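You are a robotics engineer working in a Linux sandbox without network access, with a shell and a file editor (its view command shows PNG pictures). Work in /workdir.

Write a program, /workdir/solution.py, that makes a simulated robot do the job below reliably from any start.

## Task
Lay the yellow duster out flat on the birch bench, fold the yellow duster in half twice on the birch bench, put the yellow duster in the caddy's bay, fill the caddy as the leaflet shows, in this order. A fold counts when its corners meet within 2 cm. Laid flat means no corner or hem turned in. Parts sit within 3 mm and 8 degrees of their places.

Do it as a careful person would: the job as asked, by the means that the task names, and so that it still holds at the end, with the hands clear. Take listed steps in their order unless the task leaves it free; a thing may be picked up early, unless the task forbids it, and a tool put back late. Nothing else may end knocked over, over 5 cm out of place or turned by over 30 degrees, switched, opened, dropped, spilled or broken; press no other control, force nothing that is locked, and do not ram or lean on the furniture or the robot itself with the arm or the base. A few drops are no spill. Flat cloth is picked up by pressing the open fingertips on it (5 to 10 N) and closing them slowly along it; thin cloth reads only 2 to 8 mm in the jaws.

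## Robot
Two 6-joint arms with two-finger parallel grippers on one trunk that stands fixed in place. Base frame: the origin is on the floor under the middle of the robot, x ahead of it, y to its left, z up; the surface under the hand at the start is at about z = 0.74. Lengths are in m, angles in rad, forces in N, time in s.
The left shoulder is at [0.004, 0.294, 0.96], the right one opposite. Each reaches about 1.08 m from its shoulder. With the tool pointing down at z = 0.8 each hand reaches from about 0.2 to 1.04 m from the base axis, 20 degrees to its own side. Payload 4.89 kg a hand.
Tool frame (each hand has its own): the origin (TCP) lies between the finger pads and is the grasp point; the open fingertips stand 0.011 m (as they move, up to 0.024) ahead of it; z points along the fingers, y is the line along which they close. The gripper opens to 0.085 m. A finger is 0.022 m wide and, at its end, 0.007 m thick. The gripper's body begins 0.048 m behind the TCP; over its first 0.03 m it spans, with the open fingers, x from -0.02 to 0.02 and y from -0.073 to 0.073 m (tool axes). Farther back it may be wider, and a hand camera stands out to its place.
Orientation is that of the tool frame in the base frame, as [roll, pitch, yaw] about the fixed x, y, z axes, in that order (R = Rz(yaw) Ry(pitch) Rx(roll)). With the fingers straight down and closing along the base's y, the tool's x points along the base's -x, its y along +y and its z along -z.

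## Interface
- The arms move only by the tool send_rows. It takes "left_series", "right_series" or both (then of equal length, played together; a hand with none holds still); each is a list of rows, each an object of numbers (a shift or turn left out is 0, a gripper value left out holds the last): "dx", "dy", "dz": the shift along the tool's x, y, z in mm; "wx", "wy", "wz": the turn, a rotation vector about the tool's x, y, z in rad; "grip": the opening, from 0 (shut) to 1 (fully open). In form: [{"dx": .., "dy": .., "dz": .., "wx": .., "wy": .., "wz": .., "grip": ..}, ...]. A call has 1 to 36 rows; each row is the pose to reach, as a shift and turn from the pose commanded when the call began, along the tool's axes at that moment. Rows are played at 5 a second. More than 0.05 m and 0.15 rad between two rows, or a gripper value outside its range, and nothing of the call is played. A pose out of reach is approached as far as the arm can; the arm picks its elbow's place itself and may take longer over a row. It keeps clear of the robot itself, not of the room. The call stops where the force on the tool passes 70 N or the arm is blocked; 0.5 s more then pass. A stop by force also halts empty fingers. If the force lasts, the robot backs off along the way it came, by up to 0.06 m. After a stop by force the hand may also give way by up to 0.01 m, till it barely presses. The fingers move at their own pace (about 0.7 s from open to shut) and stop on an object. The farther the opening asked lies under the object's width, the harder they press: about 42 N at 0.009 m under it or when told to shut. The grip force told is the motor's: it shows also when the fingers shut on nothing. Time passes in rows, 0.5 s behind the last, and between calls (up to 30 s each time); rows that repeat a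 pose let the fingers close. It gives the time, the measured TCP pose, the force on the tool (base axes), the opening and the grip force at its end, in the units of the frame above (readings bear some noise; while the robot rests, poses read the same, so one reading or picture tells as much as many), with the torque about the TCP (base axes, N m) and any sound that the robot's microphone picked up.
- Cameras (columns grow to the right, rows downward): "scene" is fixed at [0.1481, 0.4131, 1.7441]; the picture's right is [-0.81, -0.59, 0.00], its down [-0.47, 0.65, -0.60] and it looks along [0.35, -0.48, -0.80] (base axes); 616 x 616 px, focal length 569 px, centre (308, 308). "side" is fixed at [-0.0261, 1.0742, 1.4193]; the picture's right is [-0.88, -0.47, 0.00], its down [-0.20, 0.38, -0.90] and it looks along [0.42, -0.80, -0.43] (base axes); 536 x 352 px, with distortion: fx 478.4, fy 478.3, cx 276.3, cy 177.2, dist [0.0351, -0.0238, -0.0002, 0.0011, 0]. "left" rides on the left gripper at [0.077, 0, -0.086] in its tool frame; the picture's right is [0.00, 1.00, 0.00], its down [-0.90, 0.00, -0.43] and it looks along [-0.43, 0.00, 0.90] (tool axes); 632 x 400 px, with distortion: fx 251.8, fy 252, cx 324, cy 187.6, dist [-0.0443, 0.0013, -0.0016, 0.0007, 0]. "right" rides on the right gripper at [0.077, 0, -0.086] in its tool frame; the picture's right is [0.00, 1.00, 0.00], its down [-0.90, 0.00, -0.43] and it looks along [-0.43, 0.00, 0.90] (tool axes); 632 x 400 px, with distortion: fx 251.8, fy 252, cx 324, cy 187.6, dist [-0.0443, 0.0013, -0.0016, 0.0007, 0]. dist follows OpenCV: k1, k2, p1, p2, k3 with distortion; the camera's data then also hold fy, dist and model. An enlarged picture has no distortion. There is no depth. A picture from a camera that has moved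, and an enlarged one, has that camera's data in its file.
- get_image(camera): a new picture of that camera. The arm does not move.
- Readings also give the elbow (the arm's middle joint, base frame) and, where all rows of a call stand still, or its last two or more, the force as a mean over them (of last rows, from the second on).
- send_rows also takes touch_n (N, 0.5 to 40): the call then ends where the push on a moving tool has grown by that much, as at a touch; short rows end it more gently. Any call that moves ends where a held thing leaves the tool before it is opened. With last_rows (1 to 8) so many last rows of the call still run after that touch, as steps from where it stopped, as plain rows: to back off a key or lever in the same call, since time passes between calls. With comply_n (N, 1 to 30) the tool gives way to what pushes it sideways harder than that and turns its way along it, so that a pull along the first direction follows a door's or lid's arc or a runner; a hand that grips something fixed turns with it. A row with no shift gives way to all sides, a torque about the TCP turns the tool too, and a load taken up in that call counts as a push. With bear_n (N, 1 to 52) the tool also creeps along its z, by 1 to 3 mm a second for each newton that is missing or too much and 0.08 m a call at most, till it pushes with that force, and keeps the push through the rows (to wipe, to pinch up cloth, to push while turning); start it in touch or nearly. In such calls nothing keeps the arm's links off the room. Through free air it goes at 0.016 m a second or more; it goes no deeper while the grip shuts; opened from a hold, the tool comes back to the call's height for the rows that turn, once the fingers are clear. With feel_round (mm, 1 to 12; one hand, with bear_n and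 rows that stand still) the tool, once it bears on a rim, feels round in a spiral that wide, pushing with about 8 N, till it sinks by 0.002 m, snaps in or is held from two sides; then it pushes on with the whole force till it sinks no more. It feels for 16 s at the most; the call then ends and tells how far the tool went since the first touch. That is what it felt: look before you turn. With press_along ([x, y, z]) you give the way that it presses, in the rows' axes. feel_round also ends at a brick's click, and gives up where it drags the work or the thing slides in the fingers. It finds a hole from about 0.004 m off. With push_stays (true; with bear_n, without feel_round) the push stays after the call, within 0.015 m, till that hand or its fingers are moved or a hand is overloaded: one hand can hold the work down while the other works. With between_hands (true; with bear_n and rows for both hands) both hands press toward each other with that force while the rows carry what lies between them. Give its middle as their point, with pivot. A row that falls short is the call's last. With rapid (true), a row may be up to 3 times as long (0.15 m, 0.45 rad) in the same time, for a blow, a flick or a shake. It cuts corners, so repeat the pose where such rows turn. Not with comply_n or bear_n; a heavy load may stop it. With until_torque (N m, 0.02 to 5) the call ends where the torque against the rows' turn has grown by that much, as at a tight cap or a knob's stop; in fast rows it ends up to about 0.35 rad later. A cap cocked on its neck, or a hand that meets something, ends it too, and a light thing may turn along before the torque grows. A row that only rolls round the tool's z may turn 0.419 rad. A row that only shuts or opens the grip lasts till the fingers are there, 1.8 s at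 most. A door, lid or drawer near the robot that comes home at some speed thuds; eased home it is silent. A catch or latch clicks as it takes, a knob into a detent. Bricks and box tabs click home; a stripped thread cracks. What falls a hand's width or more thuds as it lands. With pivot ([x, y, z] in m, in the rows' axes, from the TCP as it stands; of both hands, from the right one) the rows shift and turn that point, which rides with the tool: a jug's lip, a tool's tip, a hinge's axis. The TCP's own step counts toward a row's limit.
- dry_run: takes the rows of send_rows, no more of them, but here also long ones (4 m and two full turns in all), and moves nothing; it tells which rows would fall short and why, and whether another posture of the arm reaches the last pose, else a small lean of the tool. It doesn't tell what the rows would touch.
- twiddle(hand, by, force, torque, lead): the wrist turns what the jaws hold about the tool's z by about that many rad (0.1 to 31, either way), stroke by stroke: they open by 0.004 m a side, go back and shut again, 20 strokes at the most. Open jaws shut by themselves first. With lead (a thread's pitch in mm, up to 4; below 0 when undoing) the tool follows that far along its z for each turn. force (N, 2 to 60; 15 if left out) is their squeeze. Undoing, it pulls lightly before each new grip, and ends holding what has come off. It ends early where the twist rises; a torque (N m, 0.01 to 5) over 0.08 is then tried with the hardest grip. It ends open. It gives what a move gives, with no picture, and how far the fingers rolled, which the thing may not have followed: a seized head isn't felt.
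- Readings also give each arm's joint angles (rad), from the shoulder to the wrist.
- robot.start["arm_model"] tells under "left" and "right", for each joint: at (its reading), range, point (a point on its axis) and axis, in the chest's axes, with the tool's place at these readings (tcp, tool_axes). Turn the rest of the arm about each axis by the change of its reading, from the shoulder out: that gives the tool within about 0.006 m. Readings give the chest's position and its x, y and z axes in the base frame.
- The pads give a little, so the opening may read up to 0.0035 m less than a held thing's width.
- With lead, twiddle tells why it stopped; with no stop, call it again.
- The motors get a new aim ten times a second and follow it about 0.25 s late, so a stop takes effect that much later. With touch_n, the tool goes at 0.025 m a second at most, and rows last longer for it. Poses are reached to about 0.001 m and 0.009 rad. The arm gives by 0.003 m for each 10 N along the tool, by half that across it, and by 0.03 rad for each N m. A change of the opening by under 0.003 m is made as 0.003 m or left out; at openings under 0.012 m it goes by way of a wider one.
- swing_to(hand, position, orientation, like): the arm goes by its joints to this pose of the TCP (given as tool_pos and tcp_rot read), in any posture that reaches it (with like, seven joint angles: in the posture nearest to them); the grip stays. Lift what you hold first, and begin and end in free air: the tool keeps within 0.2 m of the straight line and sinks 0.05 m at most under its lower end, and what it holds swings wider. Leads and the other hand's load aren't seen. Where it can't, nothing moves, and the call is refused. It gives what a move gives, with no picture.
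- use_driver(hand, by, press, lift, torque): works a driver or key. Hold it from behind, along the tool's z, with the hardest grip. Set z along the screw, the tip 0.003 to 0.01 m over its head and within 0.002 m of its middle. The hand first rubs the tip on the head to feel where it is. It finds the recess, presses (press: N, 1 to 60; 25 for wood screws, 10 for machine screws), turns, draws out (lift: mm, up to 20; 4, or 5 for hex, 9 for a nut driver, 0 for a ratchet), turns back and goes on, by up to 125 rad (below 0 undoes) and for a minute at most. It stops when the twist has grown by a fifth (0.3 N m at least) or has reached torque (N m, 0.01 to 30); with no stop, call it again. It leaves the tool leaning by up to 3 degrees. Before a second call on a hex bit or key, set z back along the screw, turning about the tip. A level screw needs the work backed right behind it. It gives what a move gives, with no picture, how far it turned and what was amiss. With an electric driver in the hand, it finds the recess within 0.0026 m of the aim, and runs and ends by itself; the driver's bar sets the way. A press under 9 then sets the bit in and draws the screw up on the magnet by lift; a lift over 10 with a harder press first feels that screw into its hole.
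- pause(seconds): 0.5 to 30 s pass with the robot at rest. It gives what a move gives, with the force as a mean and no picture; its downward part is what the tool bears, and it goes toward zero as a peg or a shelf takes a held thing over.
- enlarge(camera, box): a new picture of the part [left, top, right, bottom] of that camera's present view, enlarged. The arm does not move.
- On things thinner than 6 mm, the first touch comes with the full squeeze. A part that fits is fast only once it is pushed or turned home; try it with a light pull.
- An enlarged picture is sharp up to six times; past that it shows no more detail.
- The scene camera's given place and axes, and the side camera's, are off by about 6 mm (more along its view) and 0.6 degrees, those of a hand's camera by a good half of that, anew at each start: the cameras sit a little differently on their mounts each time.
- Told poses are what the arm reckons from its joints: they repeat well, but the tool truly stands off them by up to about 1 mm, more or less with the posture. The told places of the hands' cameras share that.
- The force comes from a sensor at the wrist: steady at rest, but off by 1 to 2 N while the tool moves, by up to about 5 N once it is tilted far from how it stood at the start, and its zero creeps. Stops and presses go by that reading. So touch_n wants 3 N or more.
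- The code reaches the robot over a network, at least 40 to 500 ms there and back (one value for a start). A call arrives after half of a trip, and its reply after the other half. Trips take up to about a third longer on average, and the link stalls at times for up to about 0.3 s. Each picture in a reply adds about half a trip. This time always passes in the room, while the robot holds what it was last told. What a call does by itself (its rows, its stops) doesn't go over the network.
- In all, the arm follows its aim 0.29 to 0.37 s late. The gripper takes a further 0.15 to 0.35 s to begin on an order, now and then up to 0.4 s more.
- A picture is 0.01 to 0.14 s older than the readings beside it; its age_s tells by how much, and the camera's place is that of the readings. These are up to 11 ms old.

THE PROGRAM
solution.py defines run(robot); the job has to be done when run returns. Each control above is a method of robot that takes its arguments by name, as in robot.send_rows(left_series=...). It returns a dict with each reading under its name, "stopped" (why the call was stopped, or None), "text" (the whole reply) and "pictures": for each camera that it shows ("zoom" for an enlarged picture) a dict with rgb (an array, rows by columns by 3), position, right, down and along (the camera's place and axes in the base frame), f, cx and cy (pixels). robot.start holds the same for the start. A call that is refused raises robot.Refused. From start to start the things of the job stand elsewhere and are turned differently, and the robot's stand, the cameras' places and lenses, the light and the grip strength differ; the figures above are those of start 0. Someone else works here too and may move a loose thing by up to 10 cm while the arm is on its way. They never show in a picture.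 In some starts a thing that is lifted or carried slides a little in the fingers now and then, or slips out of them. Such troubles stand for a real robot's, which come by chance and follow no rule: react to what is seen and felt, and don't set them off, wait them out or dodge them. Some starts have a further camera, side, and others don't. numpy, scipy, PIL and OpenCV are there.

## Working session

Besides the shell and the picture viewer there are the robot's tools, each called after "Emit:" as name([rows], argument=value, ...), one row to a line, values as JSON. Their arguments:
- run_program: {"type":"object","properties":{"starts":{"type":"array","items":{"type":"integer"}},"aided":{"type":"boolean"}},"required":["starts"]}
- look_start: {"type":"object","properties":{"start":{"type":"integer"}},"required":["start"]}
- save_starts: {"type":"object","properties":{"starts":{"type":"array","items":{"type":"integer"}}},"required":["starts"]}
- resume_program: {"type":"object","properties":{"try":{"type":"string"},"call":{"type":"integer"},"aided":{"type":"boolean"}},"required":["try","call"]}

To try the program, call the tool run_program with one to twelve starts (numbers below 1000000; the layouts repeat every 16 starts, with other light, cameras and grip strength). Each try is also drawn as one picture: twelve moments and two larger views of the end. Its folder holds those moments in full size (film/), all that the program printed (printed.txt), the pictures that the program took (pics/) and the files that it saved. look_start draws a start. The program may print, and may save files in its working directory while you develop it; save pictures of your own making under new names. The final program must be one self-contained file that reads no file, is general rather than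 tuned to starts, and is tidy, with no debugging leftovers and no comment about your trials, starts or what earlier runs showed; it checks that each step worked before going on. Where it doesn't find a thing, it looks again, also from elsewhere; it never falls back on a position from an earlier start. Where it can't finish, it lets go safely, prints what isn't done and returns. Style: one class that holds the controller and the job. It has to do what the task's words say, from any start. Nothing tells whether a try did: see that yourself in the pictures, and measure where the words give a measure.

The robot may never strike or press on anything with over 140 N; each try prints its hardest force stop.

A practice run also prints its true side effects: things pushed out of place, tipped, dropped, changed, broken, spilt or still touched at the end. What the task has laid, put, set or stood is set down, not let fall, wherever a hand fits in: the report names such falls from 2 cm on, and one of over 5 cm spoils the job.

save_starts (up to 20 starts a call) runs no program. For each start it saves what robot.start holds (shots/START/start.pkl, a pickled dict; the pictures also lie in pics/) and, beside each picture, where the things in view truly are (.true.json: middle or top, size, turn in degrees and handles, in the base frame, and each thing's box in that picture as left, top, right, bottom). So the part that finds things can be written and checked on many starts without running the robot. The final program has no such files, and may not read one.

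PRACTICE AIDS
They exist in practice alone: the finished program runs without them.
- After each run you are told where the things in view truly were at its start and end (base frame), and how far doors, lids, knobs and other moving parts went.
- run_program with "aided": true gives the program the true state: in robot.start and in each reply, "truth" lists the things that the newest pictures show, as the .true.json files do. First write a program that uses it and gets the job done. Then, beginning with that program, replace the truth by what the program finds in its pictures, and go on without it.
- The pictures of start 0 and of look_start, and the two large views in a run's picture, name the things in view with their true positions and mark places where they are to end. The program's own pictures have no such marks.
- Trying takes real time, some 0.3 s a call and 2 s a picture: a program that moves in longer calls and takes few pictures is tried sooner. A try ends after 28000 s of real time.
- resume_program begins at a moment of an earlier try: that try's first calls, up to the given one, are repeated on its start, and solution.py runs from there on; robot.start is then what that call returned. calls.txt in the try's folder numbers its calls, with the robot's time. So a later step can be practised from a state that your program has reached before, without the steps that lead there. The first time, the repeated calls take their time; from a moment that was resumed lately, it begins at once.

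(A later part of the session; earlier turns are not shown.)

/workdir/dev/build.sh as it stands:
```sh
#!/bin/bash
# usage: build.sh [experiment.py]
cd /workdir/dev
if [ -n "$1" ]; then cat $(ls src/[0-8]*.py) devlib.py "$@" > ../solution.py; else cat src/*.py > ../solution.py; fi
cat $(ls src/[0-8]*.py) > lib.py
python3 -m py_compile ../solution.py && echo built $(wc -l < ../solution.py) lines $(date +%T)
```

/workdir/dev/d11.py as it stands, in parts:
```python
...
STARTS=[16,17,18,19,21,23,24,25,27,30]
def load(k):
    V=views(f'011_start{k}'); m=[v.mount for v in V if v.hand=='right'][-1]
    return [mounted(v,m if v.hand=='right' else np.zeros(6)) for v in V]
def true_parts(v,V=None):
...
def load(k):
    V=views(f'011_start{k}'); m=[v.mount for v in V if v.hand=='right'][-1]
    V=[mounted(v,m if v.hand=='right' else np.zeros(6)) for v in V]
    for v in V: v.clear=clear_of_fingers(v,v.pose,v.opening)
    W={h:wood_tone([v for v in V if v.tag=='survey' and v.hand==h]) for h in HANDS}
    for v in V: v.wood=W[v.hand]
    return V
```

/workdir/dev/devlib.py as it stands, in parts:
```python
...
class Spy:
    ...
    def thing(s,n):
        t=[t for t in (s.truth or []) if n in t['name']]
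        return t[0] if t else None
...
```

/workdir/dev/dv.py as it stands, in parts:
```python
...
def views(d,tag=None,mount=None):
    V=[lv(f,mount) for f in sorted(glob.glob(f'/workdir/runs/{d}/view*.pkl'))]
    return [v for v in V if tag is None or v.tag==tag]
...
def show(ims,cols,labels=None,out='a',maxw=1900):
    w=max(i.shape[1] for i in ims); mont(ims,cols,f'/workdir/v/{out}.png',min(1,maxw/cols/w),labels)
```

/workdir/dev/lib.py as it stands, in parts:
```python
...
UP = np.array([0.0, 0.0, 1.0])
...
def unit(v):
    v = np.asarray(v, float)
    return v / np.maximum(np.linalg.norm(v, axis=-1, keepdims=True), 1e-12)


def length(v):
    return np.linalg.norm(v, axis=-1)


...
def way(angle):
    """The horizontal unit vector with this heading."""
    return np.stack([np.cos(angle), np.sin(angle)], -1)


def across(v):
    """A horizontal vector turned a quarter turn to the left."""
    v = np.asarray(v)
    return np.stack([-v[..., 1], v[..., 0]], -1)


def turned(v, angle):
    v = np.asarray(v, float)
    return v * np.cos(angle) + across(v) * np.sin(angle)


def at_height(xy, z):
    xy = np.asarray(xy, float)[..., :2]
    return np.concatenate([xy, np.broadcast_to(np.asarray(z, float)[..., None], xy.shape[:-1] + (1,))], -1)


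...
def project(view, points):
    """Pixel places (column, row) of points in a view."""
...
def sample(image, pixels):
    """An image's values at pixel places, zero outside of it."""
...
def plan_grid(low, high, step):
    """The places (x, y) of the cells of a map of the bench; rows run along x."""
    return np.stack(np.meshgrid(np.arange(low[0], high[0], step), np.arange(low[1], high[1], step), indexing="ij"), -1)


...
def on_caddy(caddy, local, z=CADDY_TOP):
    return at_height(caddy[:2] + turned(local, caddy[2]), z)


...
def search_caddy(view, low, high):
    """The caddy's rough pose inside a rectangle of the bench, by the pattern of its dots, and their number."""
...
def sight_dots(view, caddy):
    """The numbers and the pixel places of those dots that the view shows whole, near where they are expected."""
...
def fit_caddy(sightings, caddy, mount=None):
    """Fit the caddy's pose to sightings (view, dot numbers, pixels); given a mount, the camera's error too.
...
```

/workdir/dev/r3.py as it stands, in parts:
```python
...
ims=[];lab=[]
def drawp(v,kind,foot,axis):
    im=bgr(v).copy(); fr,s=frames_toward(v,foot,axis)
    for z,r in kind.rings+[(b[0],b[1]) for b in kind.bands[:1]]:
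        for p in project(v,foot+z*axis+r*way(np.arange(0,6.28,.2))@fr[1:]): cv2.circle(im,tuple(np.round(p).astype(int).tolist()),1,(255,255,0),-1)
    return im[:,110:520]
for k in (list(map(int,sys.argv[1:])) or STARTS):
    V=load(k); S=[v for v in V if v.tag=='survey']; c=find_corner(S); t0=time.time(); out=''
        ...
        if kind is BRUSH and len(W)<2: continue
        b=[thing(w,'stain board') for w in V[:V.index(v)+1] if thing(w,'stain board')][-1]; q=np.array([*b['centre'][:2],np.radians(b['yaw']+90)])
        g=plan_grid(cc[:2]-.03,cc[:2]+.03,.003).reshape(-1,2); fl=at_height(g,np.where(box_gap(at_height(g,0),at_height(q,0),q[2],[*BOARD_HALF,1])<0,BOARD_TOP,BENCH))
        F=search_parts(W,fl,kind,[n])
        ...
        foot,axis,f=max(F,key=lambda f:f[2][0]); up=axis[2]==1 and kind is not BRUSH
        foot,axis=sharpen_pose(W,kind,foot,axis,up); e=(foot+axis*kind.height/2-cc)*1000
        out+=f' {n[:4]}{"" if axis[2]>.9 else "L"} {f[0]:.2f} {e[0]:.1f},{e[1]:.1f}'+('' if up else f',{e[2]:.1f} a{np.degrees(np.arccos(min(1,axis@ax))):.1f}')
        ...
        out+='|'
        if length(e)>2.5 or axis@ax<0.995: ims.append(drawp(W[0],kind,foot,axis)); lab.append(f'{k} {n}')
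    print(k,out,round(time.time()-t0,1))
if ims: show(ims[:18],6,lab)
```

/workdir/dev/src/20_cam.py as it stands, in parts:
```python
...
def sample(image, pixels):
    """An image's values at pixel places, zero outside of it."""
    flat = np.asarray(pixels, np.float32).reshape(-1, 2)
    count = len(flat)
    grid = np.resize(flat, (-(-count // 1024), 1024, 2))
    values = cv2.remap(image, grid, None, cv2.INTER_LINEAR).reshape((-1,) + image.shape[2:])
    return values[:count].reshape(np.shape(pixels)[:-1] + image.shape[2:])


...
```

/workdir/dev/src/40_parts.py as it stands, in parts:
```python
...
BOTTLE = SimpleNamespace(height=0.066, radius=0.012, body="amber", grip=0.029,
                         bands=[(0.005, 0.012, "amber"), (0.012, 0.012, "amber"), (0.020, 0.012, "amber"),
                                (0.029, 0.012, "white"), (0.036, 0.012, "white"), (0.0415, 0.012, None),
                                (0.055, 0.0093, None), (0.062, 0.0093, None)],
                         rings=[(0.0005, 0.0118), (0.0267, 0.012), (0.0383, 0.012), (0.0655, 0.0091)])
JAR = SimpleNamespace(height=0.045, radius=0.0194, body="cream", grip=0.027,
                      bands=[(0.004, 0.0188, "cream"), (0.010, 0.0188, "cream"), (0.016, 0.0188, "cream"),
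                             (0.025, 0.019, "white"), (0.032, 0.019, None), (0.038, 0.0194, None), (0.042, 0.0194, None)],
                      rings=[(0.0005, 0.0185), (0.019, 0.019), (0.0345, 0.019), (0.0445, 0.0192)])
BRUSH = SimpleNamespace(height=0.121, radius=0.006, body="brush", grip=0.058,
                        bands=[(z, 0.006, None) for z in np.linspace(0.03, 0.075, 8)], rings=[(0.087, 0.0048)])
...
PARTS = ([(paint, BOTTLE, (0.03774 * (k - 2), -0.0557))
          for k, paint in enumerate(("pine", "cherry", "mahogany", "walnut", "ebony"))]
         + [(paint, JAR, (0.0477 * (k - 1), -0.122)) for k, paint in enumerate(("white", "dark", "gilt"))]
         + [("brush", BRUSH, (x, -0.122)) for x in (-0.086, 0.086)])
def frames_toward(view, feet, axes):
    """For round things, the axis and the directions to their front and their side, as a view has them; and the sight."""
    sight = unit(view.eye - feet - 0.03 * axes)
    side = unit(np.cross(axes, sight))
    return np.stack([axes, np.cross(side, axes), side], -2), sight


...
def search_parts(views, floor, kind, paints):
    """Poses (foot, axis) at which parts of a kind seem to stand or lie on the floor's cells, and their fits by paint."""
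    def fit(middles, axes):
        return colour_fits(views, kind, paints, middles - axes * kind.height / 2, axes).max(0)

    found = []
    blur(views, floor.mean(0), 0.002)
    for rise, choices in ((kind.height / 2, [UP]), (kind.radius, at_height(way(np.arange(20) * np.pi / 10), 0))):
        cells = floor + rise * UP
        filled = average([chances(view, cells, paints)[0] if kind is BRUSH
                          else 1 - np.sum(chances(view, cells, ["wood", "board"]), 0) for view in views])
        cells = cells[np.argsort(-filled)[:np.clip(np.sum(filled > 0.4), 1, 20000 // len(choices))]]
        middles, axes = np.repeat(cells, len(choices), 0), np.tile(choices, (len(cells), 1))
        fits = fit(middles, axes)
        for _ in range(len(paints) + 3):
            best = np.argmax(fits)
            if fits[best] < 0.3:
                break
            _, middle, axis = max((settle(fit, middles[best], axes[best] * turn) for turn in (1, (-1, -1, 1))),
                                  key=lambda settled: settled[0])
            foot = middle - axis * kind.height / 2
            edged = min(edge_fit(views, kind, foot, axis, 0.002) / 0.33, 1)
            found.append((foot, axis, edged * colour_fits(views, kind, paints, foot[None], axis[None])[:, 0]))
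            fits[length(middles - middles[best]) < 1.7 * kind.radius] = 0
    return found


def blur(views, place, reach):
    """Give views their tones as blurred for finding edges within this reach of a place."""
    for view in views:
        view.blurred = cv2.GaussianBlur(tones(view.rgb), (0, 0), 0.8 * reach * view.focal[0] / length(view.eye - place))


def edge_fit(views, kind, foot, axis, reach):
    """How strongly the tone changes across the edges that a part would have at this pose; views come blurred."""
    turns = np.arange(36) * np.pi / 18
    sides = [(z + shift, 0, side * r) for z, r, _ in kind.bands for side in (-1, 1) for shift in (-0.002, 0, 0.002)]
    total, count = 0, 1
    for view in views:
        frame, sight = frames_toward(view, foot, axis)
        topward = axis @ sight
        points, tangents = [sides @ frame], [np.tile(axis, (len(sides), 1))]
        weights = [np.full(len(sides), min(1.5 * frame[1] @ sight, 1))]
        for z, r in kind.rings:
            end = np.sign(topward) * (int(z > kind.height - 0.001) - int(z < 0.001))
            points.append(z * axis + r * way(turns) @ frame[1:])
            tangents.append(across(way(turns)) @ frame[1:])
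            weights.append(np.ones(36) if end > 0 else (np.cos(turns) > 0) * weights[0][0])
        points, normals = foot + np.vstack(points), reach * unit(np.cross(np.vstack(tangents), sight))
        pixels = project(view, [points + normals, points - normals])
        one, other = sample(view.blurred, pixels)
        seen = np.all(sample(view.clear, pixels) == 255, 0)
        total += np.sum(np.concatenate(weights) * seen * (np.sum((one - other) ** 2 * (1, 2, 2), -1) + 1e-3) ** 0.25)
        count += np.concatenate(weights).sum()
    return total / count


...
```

View /workdir/v/a.png

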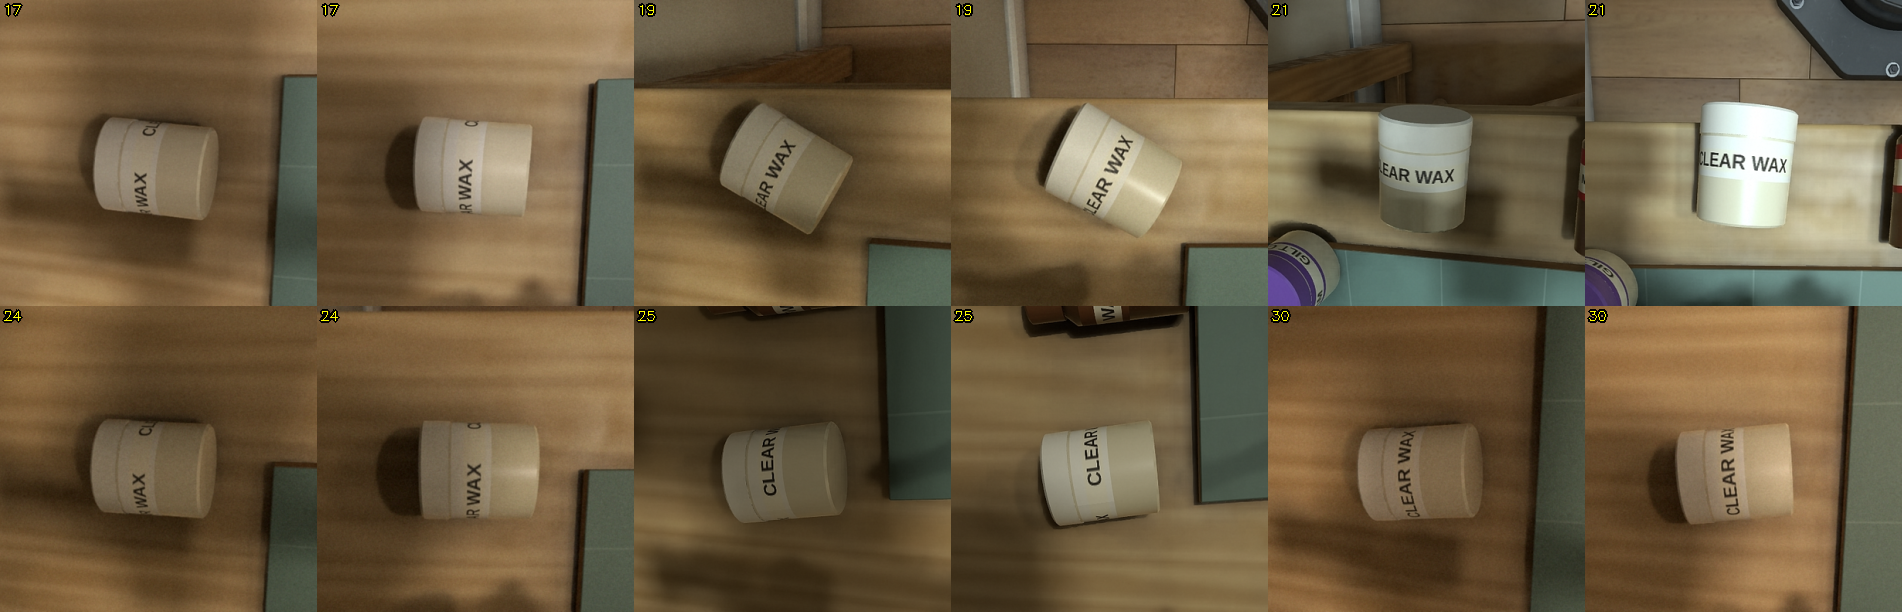

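```bash
cd /workdir/dev; sed -i 's/for w in V\[:V.index(v)+1\] if/for w in V if w.call<=v.call and/' r3.py; python3 r3.py | sed 's/0\././g'
```

```text
16  pine .81 -1.0,1.7 d.5,.5| cherL .93 -.9,1.3,-.4 a2.0| maho .86 -1.5,1.2| walnL .86 -1.1,.9,-1.2 a2.2| ebon .84 .2,1.4| whit .86 -.6,1.6| dark .71 -1.1,1.8 d-.9,.3| gilt .86 -.9,1.3| brus .79 3.7,-4.6,-1.2 a6.5| 1.9
17  pineL .88 -.5,.3,-.8 a2.1| cher .86 1.0,-.2| maho .86 .7,.1| walnL .88 -.1,-.0,-1.3 a1.1| ebon .85 -.5,.6| whitL .90 -.4,.8,.5 a1.0| dark .81 -.2,.7 d-.7,.4| gilt .86 .1,.2| brus .81 5.7,-7.4,-11.1 a5.2| 1.7
18  pineL .90 .8,.3,-1.9 a2.0| cherL .94 .7,.4,.6 a2.7| maho .86 1.6,-.1| walnL .88 1.5,-.9,-1.1 a.3| ebon .85 1.1,1.5| whit .86 1.2,.4| dark .82 .9,.6 d-.6,.3| gilt .86 1.2,.4| brus .79 6.4,-6.7,-1.5 a5.3| 1.6
19  pine .79 -.1,.5 d.5,.2| cherL .94 1.0,.6,-.5 a.9| maho .86 .8,-.2| walnL .85 1.0,-.3,-.8 a.7| ebonL .88 .3,.8,-1.2 a2.1| whitL .88 -.2,-.2,.8 a6.4| darkL .85 .4,.8,-.2 a2.1| gilt .86 .5,.4| brus .80 2.8,-3.1,3.0 a2.5| 1.9
21  pineL .90 -.1,-.0,-.5 a1.0| cher .86 .1,1.2| mahoL .90 -.2,-.4,-.8 a3.3| waln .81 -.4,.2 d.2,.6| ebon .85 -.0,.9| whitL .85 -.3,.1,.7 a6.3| darkL .92 -.9,-.4,-.5 a7.5| gilt .85 -.6,.9| brus .82 -.5,-.0,-3.3 a.7| 1.9
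23  pine .84 -.4,-.7 d-1.1,-.1| cherL .87 .2,-1.0,-1.4 a4.0| maho .86 -.2,-1.1| walnL .83 .3,-.3,-.6 a1.2| ebon .85 -.5,.2| whit .86 .8,-.6| dark .74 -.2,-.1 d-.5,.3| giltL .88 .0,-.2,-1.4 a2.0| brus .74 4.6,-5.8,-13.5 a9.4| 1.7
24  pineL .86 .2,.7,-1.6 a.6| cher .86 -.4,2.1| maho .86 .1,1.4| waln .85 -.4,1.0 d-.8,-.1| ebon .84 .1,1.9| whitL .81 -.6,1.5,-.7 a1.0| dark .81 -.6,1.6 d-.6,.6| gilt .86 -.3,.8| brus .80 5.6,-5.8,-12.6 a6.2| 1.7
25  pine .84 -.4,-.2 d.5,.9| cher .86 -.0,.7| mahoL .92 .3,-.9,-2.0 a.4| walnL .87 -.5,-.2,-.4 a1.4| ebon .85 -.3,.3| whitL .83 .1,-.7,-.4 a.6| dark .80 .1,.1 d-.6,.3| gilt .86 -.3,-.2| brus .79 6.4,-9.5,-12.6 a3.6| 1.8
27  pine .80 -.4,.5 d-1.0,-.0| cher .86 -.2,1.1| mahoL .92 -.1,-.4,-1.0 a.5| waln .81 -.3,.2 d-.1,-.7| ebon .84 -.1,-.0| whit .86 -.2,.4| darkL .87 -.3,-.5,-1.7 a1.7| gilt .85 .2,-.3| brus .79 4.4,-6.6,-9.8 a6.5| 1.6
30  pine .79 .9,.2 d-1.2,-.1| cher .86 2.0,-.2| maho .86 1.7,-.2| waln .77 .7,-.0 d-1.4,-.3| ebon .84 1.7,.7| whitL .87 .6,-.1,-.0 a4.8| dark .65 .7,.2 d-.6,.4| giltL .86 .1,-.3,-.5 a48.7| brus .81 7.0,-7.2,-11.4 a5.2| 1.8
```

```bash
cd /workdir/dev; python3 - <<'E'
s=open('src/40_parts.py').read()
a=s.index('def edge_fit')
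s=s[:a]+'''def edges_of(view, kind, foot, axis):
    """Points on the edges that a part at this pose shows in a view, and the directions across them."""
    frame, sight = frames_toward(view, foot, axis)
    turns = np.arange(40) * np.pi / 20
    sidelong = frame[1] @ sight > 0.2
    sides = [(z + shift, 0, side * r) for z, r, _ in kind.bands for side in (-1, 1) for shift in (-0.002, 0, 0.002) if sidelong]
    points, tangents = [np.reshape(sides, (-1, 3)) @ frame], [np.tile(axis, (len(sides), 1))]
    for z, r in kind.rings:
        facing_end = z > kind.height - 0.001 if axis @ sight > 0 else z < 0.001
        shown = way(turns if facing_end else turns[(np.cos(turns) > 0.1) & sidelong])
        points.append(z * axis + r * shown @ frame[1:])
        tangents.append(across(shown) @ frame[1:])
    return foot + np.vstack(points), unit(np.cross(np.vstack(tangents), sight))


def steps_across(view, points, normals, shifts):
    """How much the tone changes between neighbouring shifts across edges; zero where the view doesn't show them."""
    pixels = project(view, points[:, None] + normals[:, None] * shifts[:, None])
    seen = np.all(sample(view.clear, pixels) == 255, 1, keepdims=True)
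    return seen * length(np.diff(sample(view.blurred, pixels), axis=1) * (1, 1.4, 1.4))


def edge_fit(views, kind, foot, axis):
    """How marked the edges of a part at this pose are in the views, which come blurred."""
    return np.mean(np.sqrt(np.vstack([steps_across(view, *edges_of(view, kind, foot, axis), np.array([-0.002, 0.002]))
                                      for view in views] + [[0]])))


def sharpen_pose(views, kind, foot, axis):
    """A part's pose fitted to its edges in close views. What stands keeps its height, and stays upright unless it is a brush."""
    standing = axis[2] > 0.9
    free = np.array([1, 1, not standing, *[not standing or kind is BRUSH] * 3], float)
    for reach in (0.004, 0.003, 0.002, 0.002, 0.0012, 0.0012, 0.0008, 0.0008):
        blur(views, foot, reach / 4)
        shifts, design, misses, trust = np.linspace(-reach, reach, 22), [], [], []
        for view in views:
            points, normals = edges_of(view, kind, foot, axis)
            steps = steps_across(view, points, normals, shifts)
            between = (shifts[1:] + shifts[:-1]) / 2
            peaks = (steps * np.exp(-(between / reach) ** 2)) ** 6 + 1e-30
            design.append(np.hstack([normals, np.cross(points - foot, normals) / 0.03]) * free)
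            misses.append(peaks @ between / peaks.sum(1))
            trust.append(np.minimum(steps.max(1) / 0.03, 1))
        design, misses, trust = map(np.concatenate, (design, misses, trust))
        change = np.zeros(6)
        for _ in range(4):
            weighted = design.T * trust / (1 + ((misses - design @ change) / (0.5 * reach)) ** 2)
            change = np.linalg.solve(weighted @ design + 0.05 * np.eye(6), weighted @ misses)
        foot, axis = foot + change[:3], unit(axis + np.cross(change[3:] / 0.03, axis))
    return foot, axis
'''
s=s.replace("edge_fit(views, kind, foot, axis, 0.002) / 0.33","edge_fit(views, kind, foot, axis) / 0.3")
open('src/40_parts.py','w').write(s)
s=open('r3.py').read()
s=s.replace("foot,axis,up)","foot,axis)").replace("if length(e)>2.5 or axis@ax<0.995: ims.append(drawp(W[0],kind,foot,axis)); lab.append(f'{k} {n}')","if k==18 and (up or kind is BRUSH) or axis@ax<0.995: ims.append(drawp(W[-1 if up else 0],kind,foot,axis)); lab.append(f'{k} {n}')")
a=s.index("    im=bgr(v).copy()"); b=s.index("for k in (list")
s=s[:a]+'''    c=project(v,foot+axis*kind.height*0.7); Z=2.2 if kind is not BRUSH else 1.2; im=cv2.warpAffine(bgr(v),np.array([[Z,0,190-Z*c[0]],[0,Z,190-Z*c[1]]]),(380,380),flags=cv2.INTER_CUBIC)
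    for p in project(v,edges_of(v,kind,foot,axis)[0]): cv2.circle(im,tuple(np.round((p-c)*Z+190).astype(int).tolist()),1,(255,255,0),-1)
    return im
'''+s[b:].replace("show(ims[:18],6,lab)","show(ims[:10],5,lab)")
open('r3.py','w').write(s)
E
./build.sh; python3 r3.py | sed 's/0\././g'
```

```text
built 1135 lines 15:12:58Traceback (most recent call last):
  File "/workdir/dev/r3.py", line 17, in <module>
    F=search_parts(W,fl,kind,[n])
  File "/workdir/dev/lib.py", line 661, in search_parts
    edged = min(edge_fit(views, kind, foot, axis) / 0.3, 1)
                ~~~~~~~~^^^^^^^^^^^^^^^^^^^^^^^^^
  File "/workdir/dev/lib.py", line 697, in edge_fit
    return np.mean(np.sqrt(np.vstack([steps_across(view, *edges_of(view, kind, foot, axis), np.array([-0.002, 0.002]))
                                      ~~~~~~~~~~~~^^^^^^^^^^^^^^^^^^^^^^^^^^^^^^^^^^^^^^^^^^^^^^^^^^^^^^^^^^^^^^^^^^^^
  File "/workdir/dev/lib.py", line 691, in steps_across
    seen = np.all(sample(view.clear, pixels) == 255, 1, keepdims=True)
                  ~~~~~~^^^^^^^^^^^^^^^^^^^^
  File "/workdir/dev/lib.py", line 189, in sample
    values = cv2.remap(image, grid, None, cv2.INTER_LINEAR).reshape((-1,) + image.shape[2:])
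             ~~~~~~~~~^^^^^^^^^^^^^^^^^^^^^^^^^^^^^^^^^^^^^
cv2.error: OpenCV(4.12.0) /io/opencv/modules/imgproc/src/imgwarp.cpp:1703: error: (-215:Assertion failed) !_map1.empty() in function 'remap'
```

View /workdir/v/a.png

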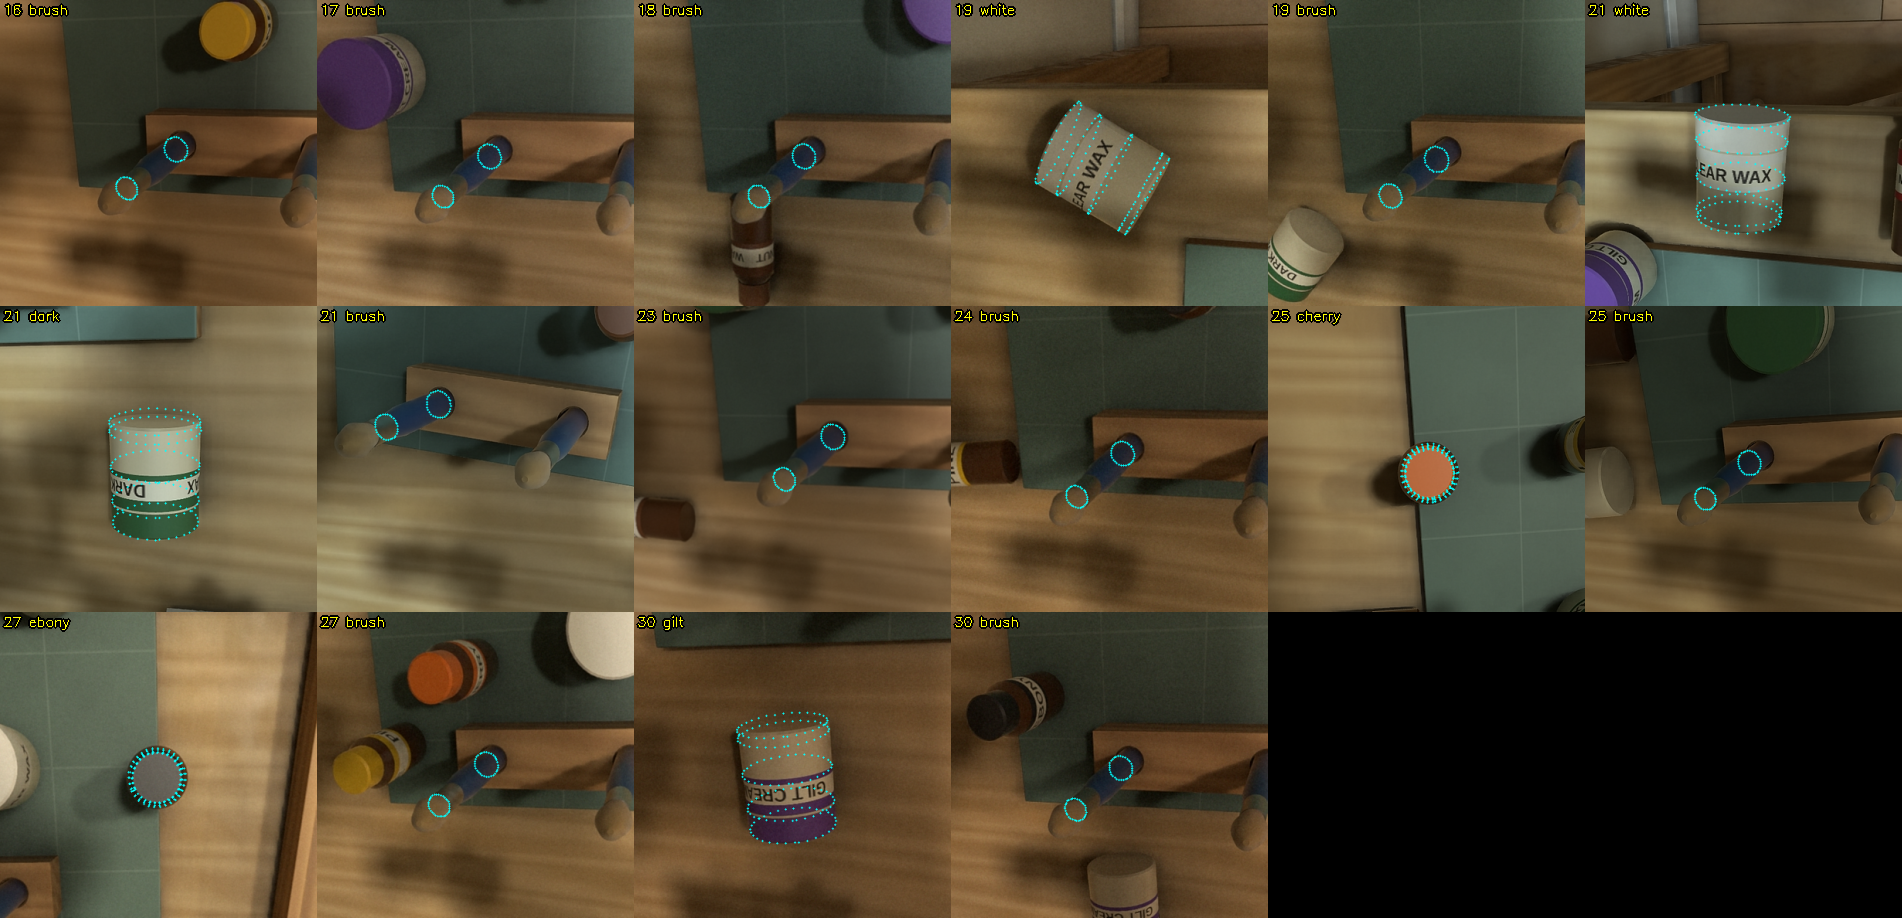

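```bash
cd /workdir/dev; sed -i 's|grid = np.resize(flat, (-(-count // 1024), 1024, 2))|grid = np.resize(flat, (count // 1024 + 1, 1024, 2))|' src/20_cam.py; sed -i 's/\[\*BOARD_HALF,1\])<0,/[*BOARD_HALF,1])<0.008,/' r2.py r3.py; ./build.sh; python3 r3.py | sed 's/0\././g'
```

```text
built 1135 lines 15:13:14
16  pine .81 -.9,1.6 d-.4,-.1| cherL .93 -1.0,1.5,.2 a2.0| maho .86 -.4,.8| walnL .86 -.5,.9,-.1 a3.6| ebon .84 -.3,.9| whit .86 -.7,1.6| dark .71 -1.1,1.8 d-.9,.4| gilt .86 -.8,1.2| brus .79 2.6,-3.1,.5 a.4| 1.5
17  pineL .88 -.3,.2,-1.0 a.8| cher .86 1.0,.2| maho .86 .8,.5| walnL .88 -.3,.3,-.7 a1.3| ebon .85 -.2,.1| whitL .90 -.3,.8,.3 a1.0| dark .81 -.3,.5 d-.7,.5| gilt .86 .2,.2| brus .81 3.8,-4.8,.5 a.6| 1.2
18  pineL .90 .8,.2,-2.0 a2.0| cherL .94 .8,.3,.2 a2.6| maho .86 1.4,-.1| walnL .88 1.6,-1.0,-1.3 a1.1| ebon .85 1.1,.4| whit .86 1.2,.5| dark .82 .8,.5 d-.6,.4| gilt .86 1.3,.3| brus .79 4.6,-4.5,.5 a.5| 1.2
19  pine .79 .2,.3 d-.4,.3| cherL .94 .7,.9,.3 a2.0| maho .86 .6,-.2| walnL .85 .9,-.2,-.3 a1.0| ebonL .88 .2,.8,-.8 a2.8| whitL .88 1.0,2.2,.8 a6.3| darkL .85 -.1,1.2,.3 a.6| gilt .86 .5,.3| brus .80 4.3,-4.8,.5 a.5| 1.4
21  pineL .90 -.2,.1,-.1 a1.6| cher .86 -.1,1.1| mahoL .90 -.4,-.1,-.4 a3.2| waln .81 -.3,.2 d1.1,-.0| ebon .85 1.0,.5| whitL .85 -.3,.1,.9 a6.4| darkL .92 -.2,-.5,-1.0 a.1| gilt .85 -.5,.9| brus .82 2.0,-6.4,.5 a1.1| 1.4
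23  pine .84 -.1,-.9 d.2,-.8| cherL .87 .1,-1.0,-.9 a4.1| maho .86 .5,-.5| walnL .83 .3,-.3,-.6 a1.2| ebon .85 -.0,-.3| whit .86 .8,-.6| dark .74 -.3,-.2 d-.6,.5| giltL .88 .3,-.3,-2.0 a.8| brus .74 3.8,-4.7,.5 a.6| 1.3
24  pineL .86 .1,.8,-1.3 a1.4| cher .86 -.2,1.9| maho .86 .2,1.3| waln .85 -.5,1.1 d-.5,-.6| ebon .84 -.1,2.1| whitL .81 -.6,1.5,-1.0 a.9| dark .81 -.5,1.6 d-.5,.7| gilt .86 -.2,.8| brus .80 3.5,-3.2,.5 a.7| 1.3
25  pine .84 -.1,-.5 d-.2,.1| cher .86 .1,.8| mahoL .92 .2,-.8,-1.9 a.2| walnL .87 -.5,.0,.0 a2.2| ebon .85 -.3,-.3| whitL .83 .1,-.7,-.6 a.5| dark .80 -.0,.1 d-.4,.4| gilt .86 -.3,-.2| brus .79 4.0,-5.9,.5 a.4| 1.3
27  pine .80 -.2,.3 d-.4,.1| cher .86 .7,.9| mahoL .92 -.2,-.3,-1.1 a.7| waln .81 -.2,.1 d-.6,-1.2| ebon .84 .2,.9| whit .86 -.2,.4| darkL .87 1.4,-.3,-.9 a7.9| gilt .85 .3,-.3| brus .79 3.2,-5.0,.5 a.8| 1.3
30  pine .79 1.0,.2 d-.1,-.0| cher .86 1.9,-.1| maho .86 1.7,-.2| waln .77 .8,-.1 d-1.3,-.9| ebon .84 1.6,.9| whitL .87 .6,-.0,-.2 a4.7| dark .65 .7,.1 d-.5,.6| giltL .86 .1,-.5,-1.7 a47.6| brus .81 5.0,-4.6,.5 a.7| 1.4
```

View /workdir/v/a.png

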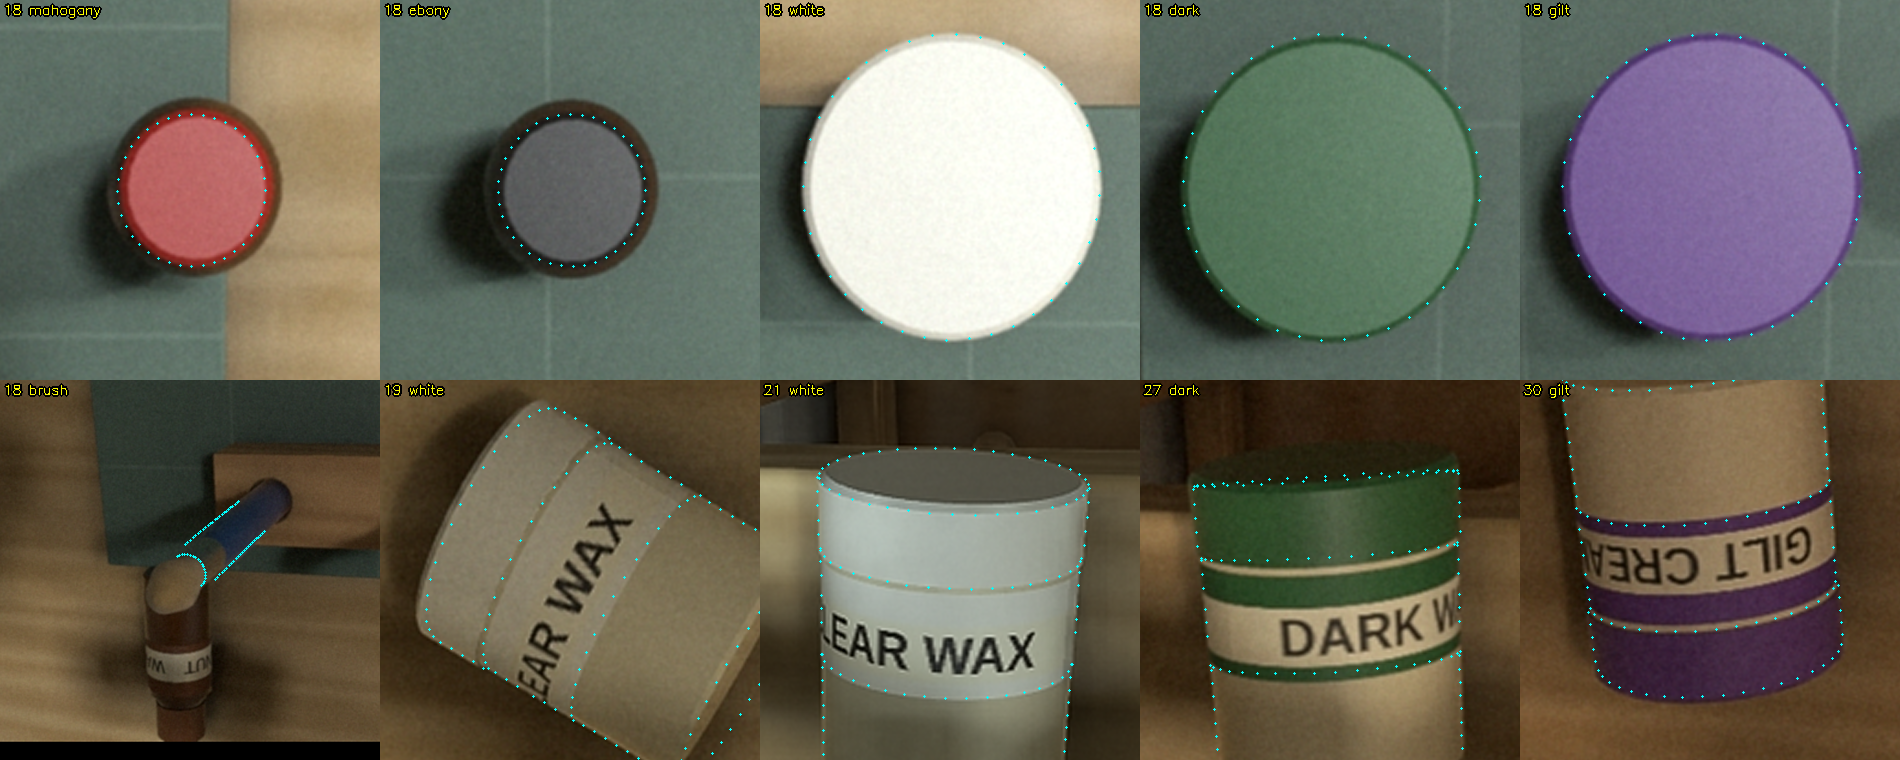

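```bash
cd /workdir/dev; cat >> src/40_parts.py <<'E'


def centre_of_rings(view, middle, radius):
    """The common centre of the level, round edges of about this radius that a view shows near a place."""
    blur([view], middle, 0.0002)
    rays = at_height(way(np.arange(48) * np.pi / 24), 0)
    for step in (0.0003, 0.0001):
        middles = middle + at_height(plan_grid((-5, -5), (6, 6), 1).reshape(-1, 2) * step, 0)
        steps = steps_across(view, (middles[:, None] + radius * rays).reshape(-1, 3), np.tile(rays, (len(middles), 1)),
                             np.arange(-0.002, 0.0013, 0.00015))
        middle = middles[np.argmax(np.sum(np.sqrt(steps).reshape(len(middles), 48, -1).mean(1) ** 4, 1))]
    return middle
E
./build.sh; cat > r4.py <<'E'
from r2 import *
E=[]; acc=0; g=plan_grid((-.11,-.17),(.11,-.02),.0002)
for k in STARTS:
    V=load(k); C=[v for v in V if v.tag=='cal']; t=thing(C[0],'finishing caddy'); c0=np.array(t['centre'][:2])
    c,_=search_caddy(C[0],c0-.2,c0+.2); c,_,miss=fit_caddy([(v,*sight_dots(v,c)) for v in C],c)
    for v in C:
        acc=acc+sample(v.rgb,project(v,on_caddy(c,g))).astype(float)
        E.append([turned((centre_of_rings(v,on_caddy(c,np.array(p)),kd.radius+.0013)-on_caddy(c,np.array(p)))[:2],-c[2])*1000 for _,kd,p in PARTS])
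    out=''
    for tag in dict.fromkeys(v.tag for v in V if v.tag[:5]=='close'):
        v=[v for v in V if v.tag==tag][-1]; kind=dict(bottle=BOTTLE,jar=JAR,brush=BRUSH)[tag.split()[-1]]
        TP=[t for t in true_parts(v,V) if t[1]==tag.split()[-1]]
        n,_,cc,ax=min(TP,key=lambda t:length(t[2][:2]-v.eye[:2]))
        if kind is BRUSH or ax[2]<1: continue
        f,_=sharpen_pose([v],kind,cc-UP*kind.height/2,UP); m=centre_of_rings(v,f+UP*kind.height,kind.rings[-1][1])
        out+=' %s %.1f,%.1f (%.1f,%.1f)'%(n[:3],*(m-cc)[:2]*1000,*(f-m)[:2]*1000)
    print(k,out)
E=np.array(E); print(np.median(E,0).round(2).T); print(E.std(0).round(2).T)
im=np.uint8(acc/30)[...,::-1].transpose(1,0,2)[::-1].copy()
for _,kd,p in PARTS:
    for q in p+kd.radius*way(np.arange(0,6.28,.25)): cv2.circle(im,(int(round((q[0]+.11)/.0002)),int(round((-.02-q[1])/.0002))-1),1,(255,255,0),-1)
cv2.imwrite('/workdir/v/a.png',im)
E
python3 r4.py | sed 's/0\././g'
```

```text
built 1147 lines 15:14:03
16  pin -.5,1.7 (-.1,.0) mah -.8,1.4 (.4,-.5) ebo -.5,1.4 (.1,.0) whi -.7,1.6 (.0,.0) dar -.4,1.5 (.2,-.3) gil -.8,1.2 (.0,.0)
17  che .2,.2 (.7,.2) mah .2,.5 (.6,-.2) ebo -.0,.4 (-.2,-.3) dar .2,.2 (.2,-.2) gil .2,.2 (.0,.0)
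18  mah 1.2,.5 (.4,-.6) ebo 1.1,.6 (-.1,.0) whi 1.2,.5 (.0,.0) dar 1.1,.3 (.1,-.1) gil 1.3,.4 (.0,-.1)
19  pin .5,.1 (.0,.0) mah .6,.6 (.2,-.7) gil .5,.3 (.0,.0)
21  che -.3,.5 (.2,.6) wal -.3,.4 (-.5,-.2) ebo .1,.4 (.3,.1) gil -.6,.9 (.0,.0)
23  pin -.2,-.7 (-.1,.6) mah -.0,-.4 (.5,-.4) ebo -.0,-.4 (-.1,.1) whi .7,-.6 (.0,.0) dar -.1,-.4 (.2,-.2)
24  che -.2,1.1 (.3,.8) mah -.4,.8 (.7,.2) wal -.3,.8 (.5,.8) ebo -.2,1.1 (.3,.0) dar -.2,1.1 (.1,-.1) gil -.2,.8 (.0,.0)
25  pin .2,-.8 (-.1,.2) che .2,.3 (.0,.6) ebo .1,-.3 (-.5,.0) dar .3,-.2 (.1,-.1) gil -.3,-.2 (.0,.0)
27  pin .2,-.5 (-.1,.8) che .3,.3 (.0,.7) wal .2,-.0 (.3,1.2) ebo -.1,-.0 (.2,.8) whi -.2,.4 (.0,.0) gil .3,-.3 (.0,.0)
30  pin 1.1,.1 (.1,.2) che 1.1,-.0 (.8,.0) mah 1.0,-.0 (.7,-.1) wal 1.2,.2 (.9,.6) ebo 1.1,.0 (.6,.7) dar 1.3,-.3 (-.1,-.2)
[[ .78  .66  .28  .09 -.4   .91  .41  .    .2  -.05]
 [-.08 -.29 -.39 -.25 -.2  -.02 -.12 -.1   .1   .1 ]]
[[.31 .4  .47 .38 .41 .43 .54 .52 .23 .28]
 [.34 .31 .44 .46 .39 .51 .6  .64 .35 .44]]
```

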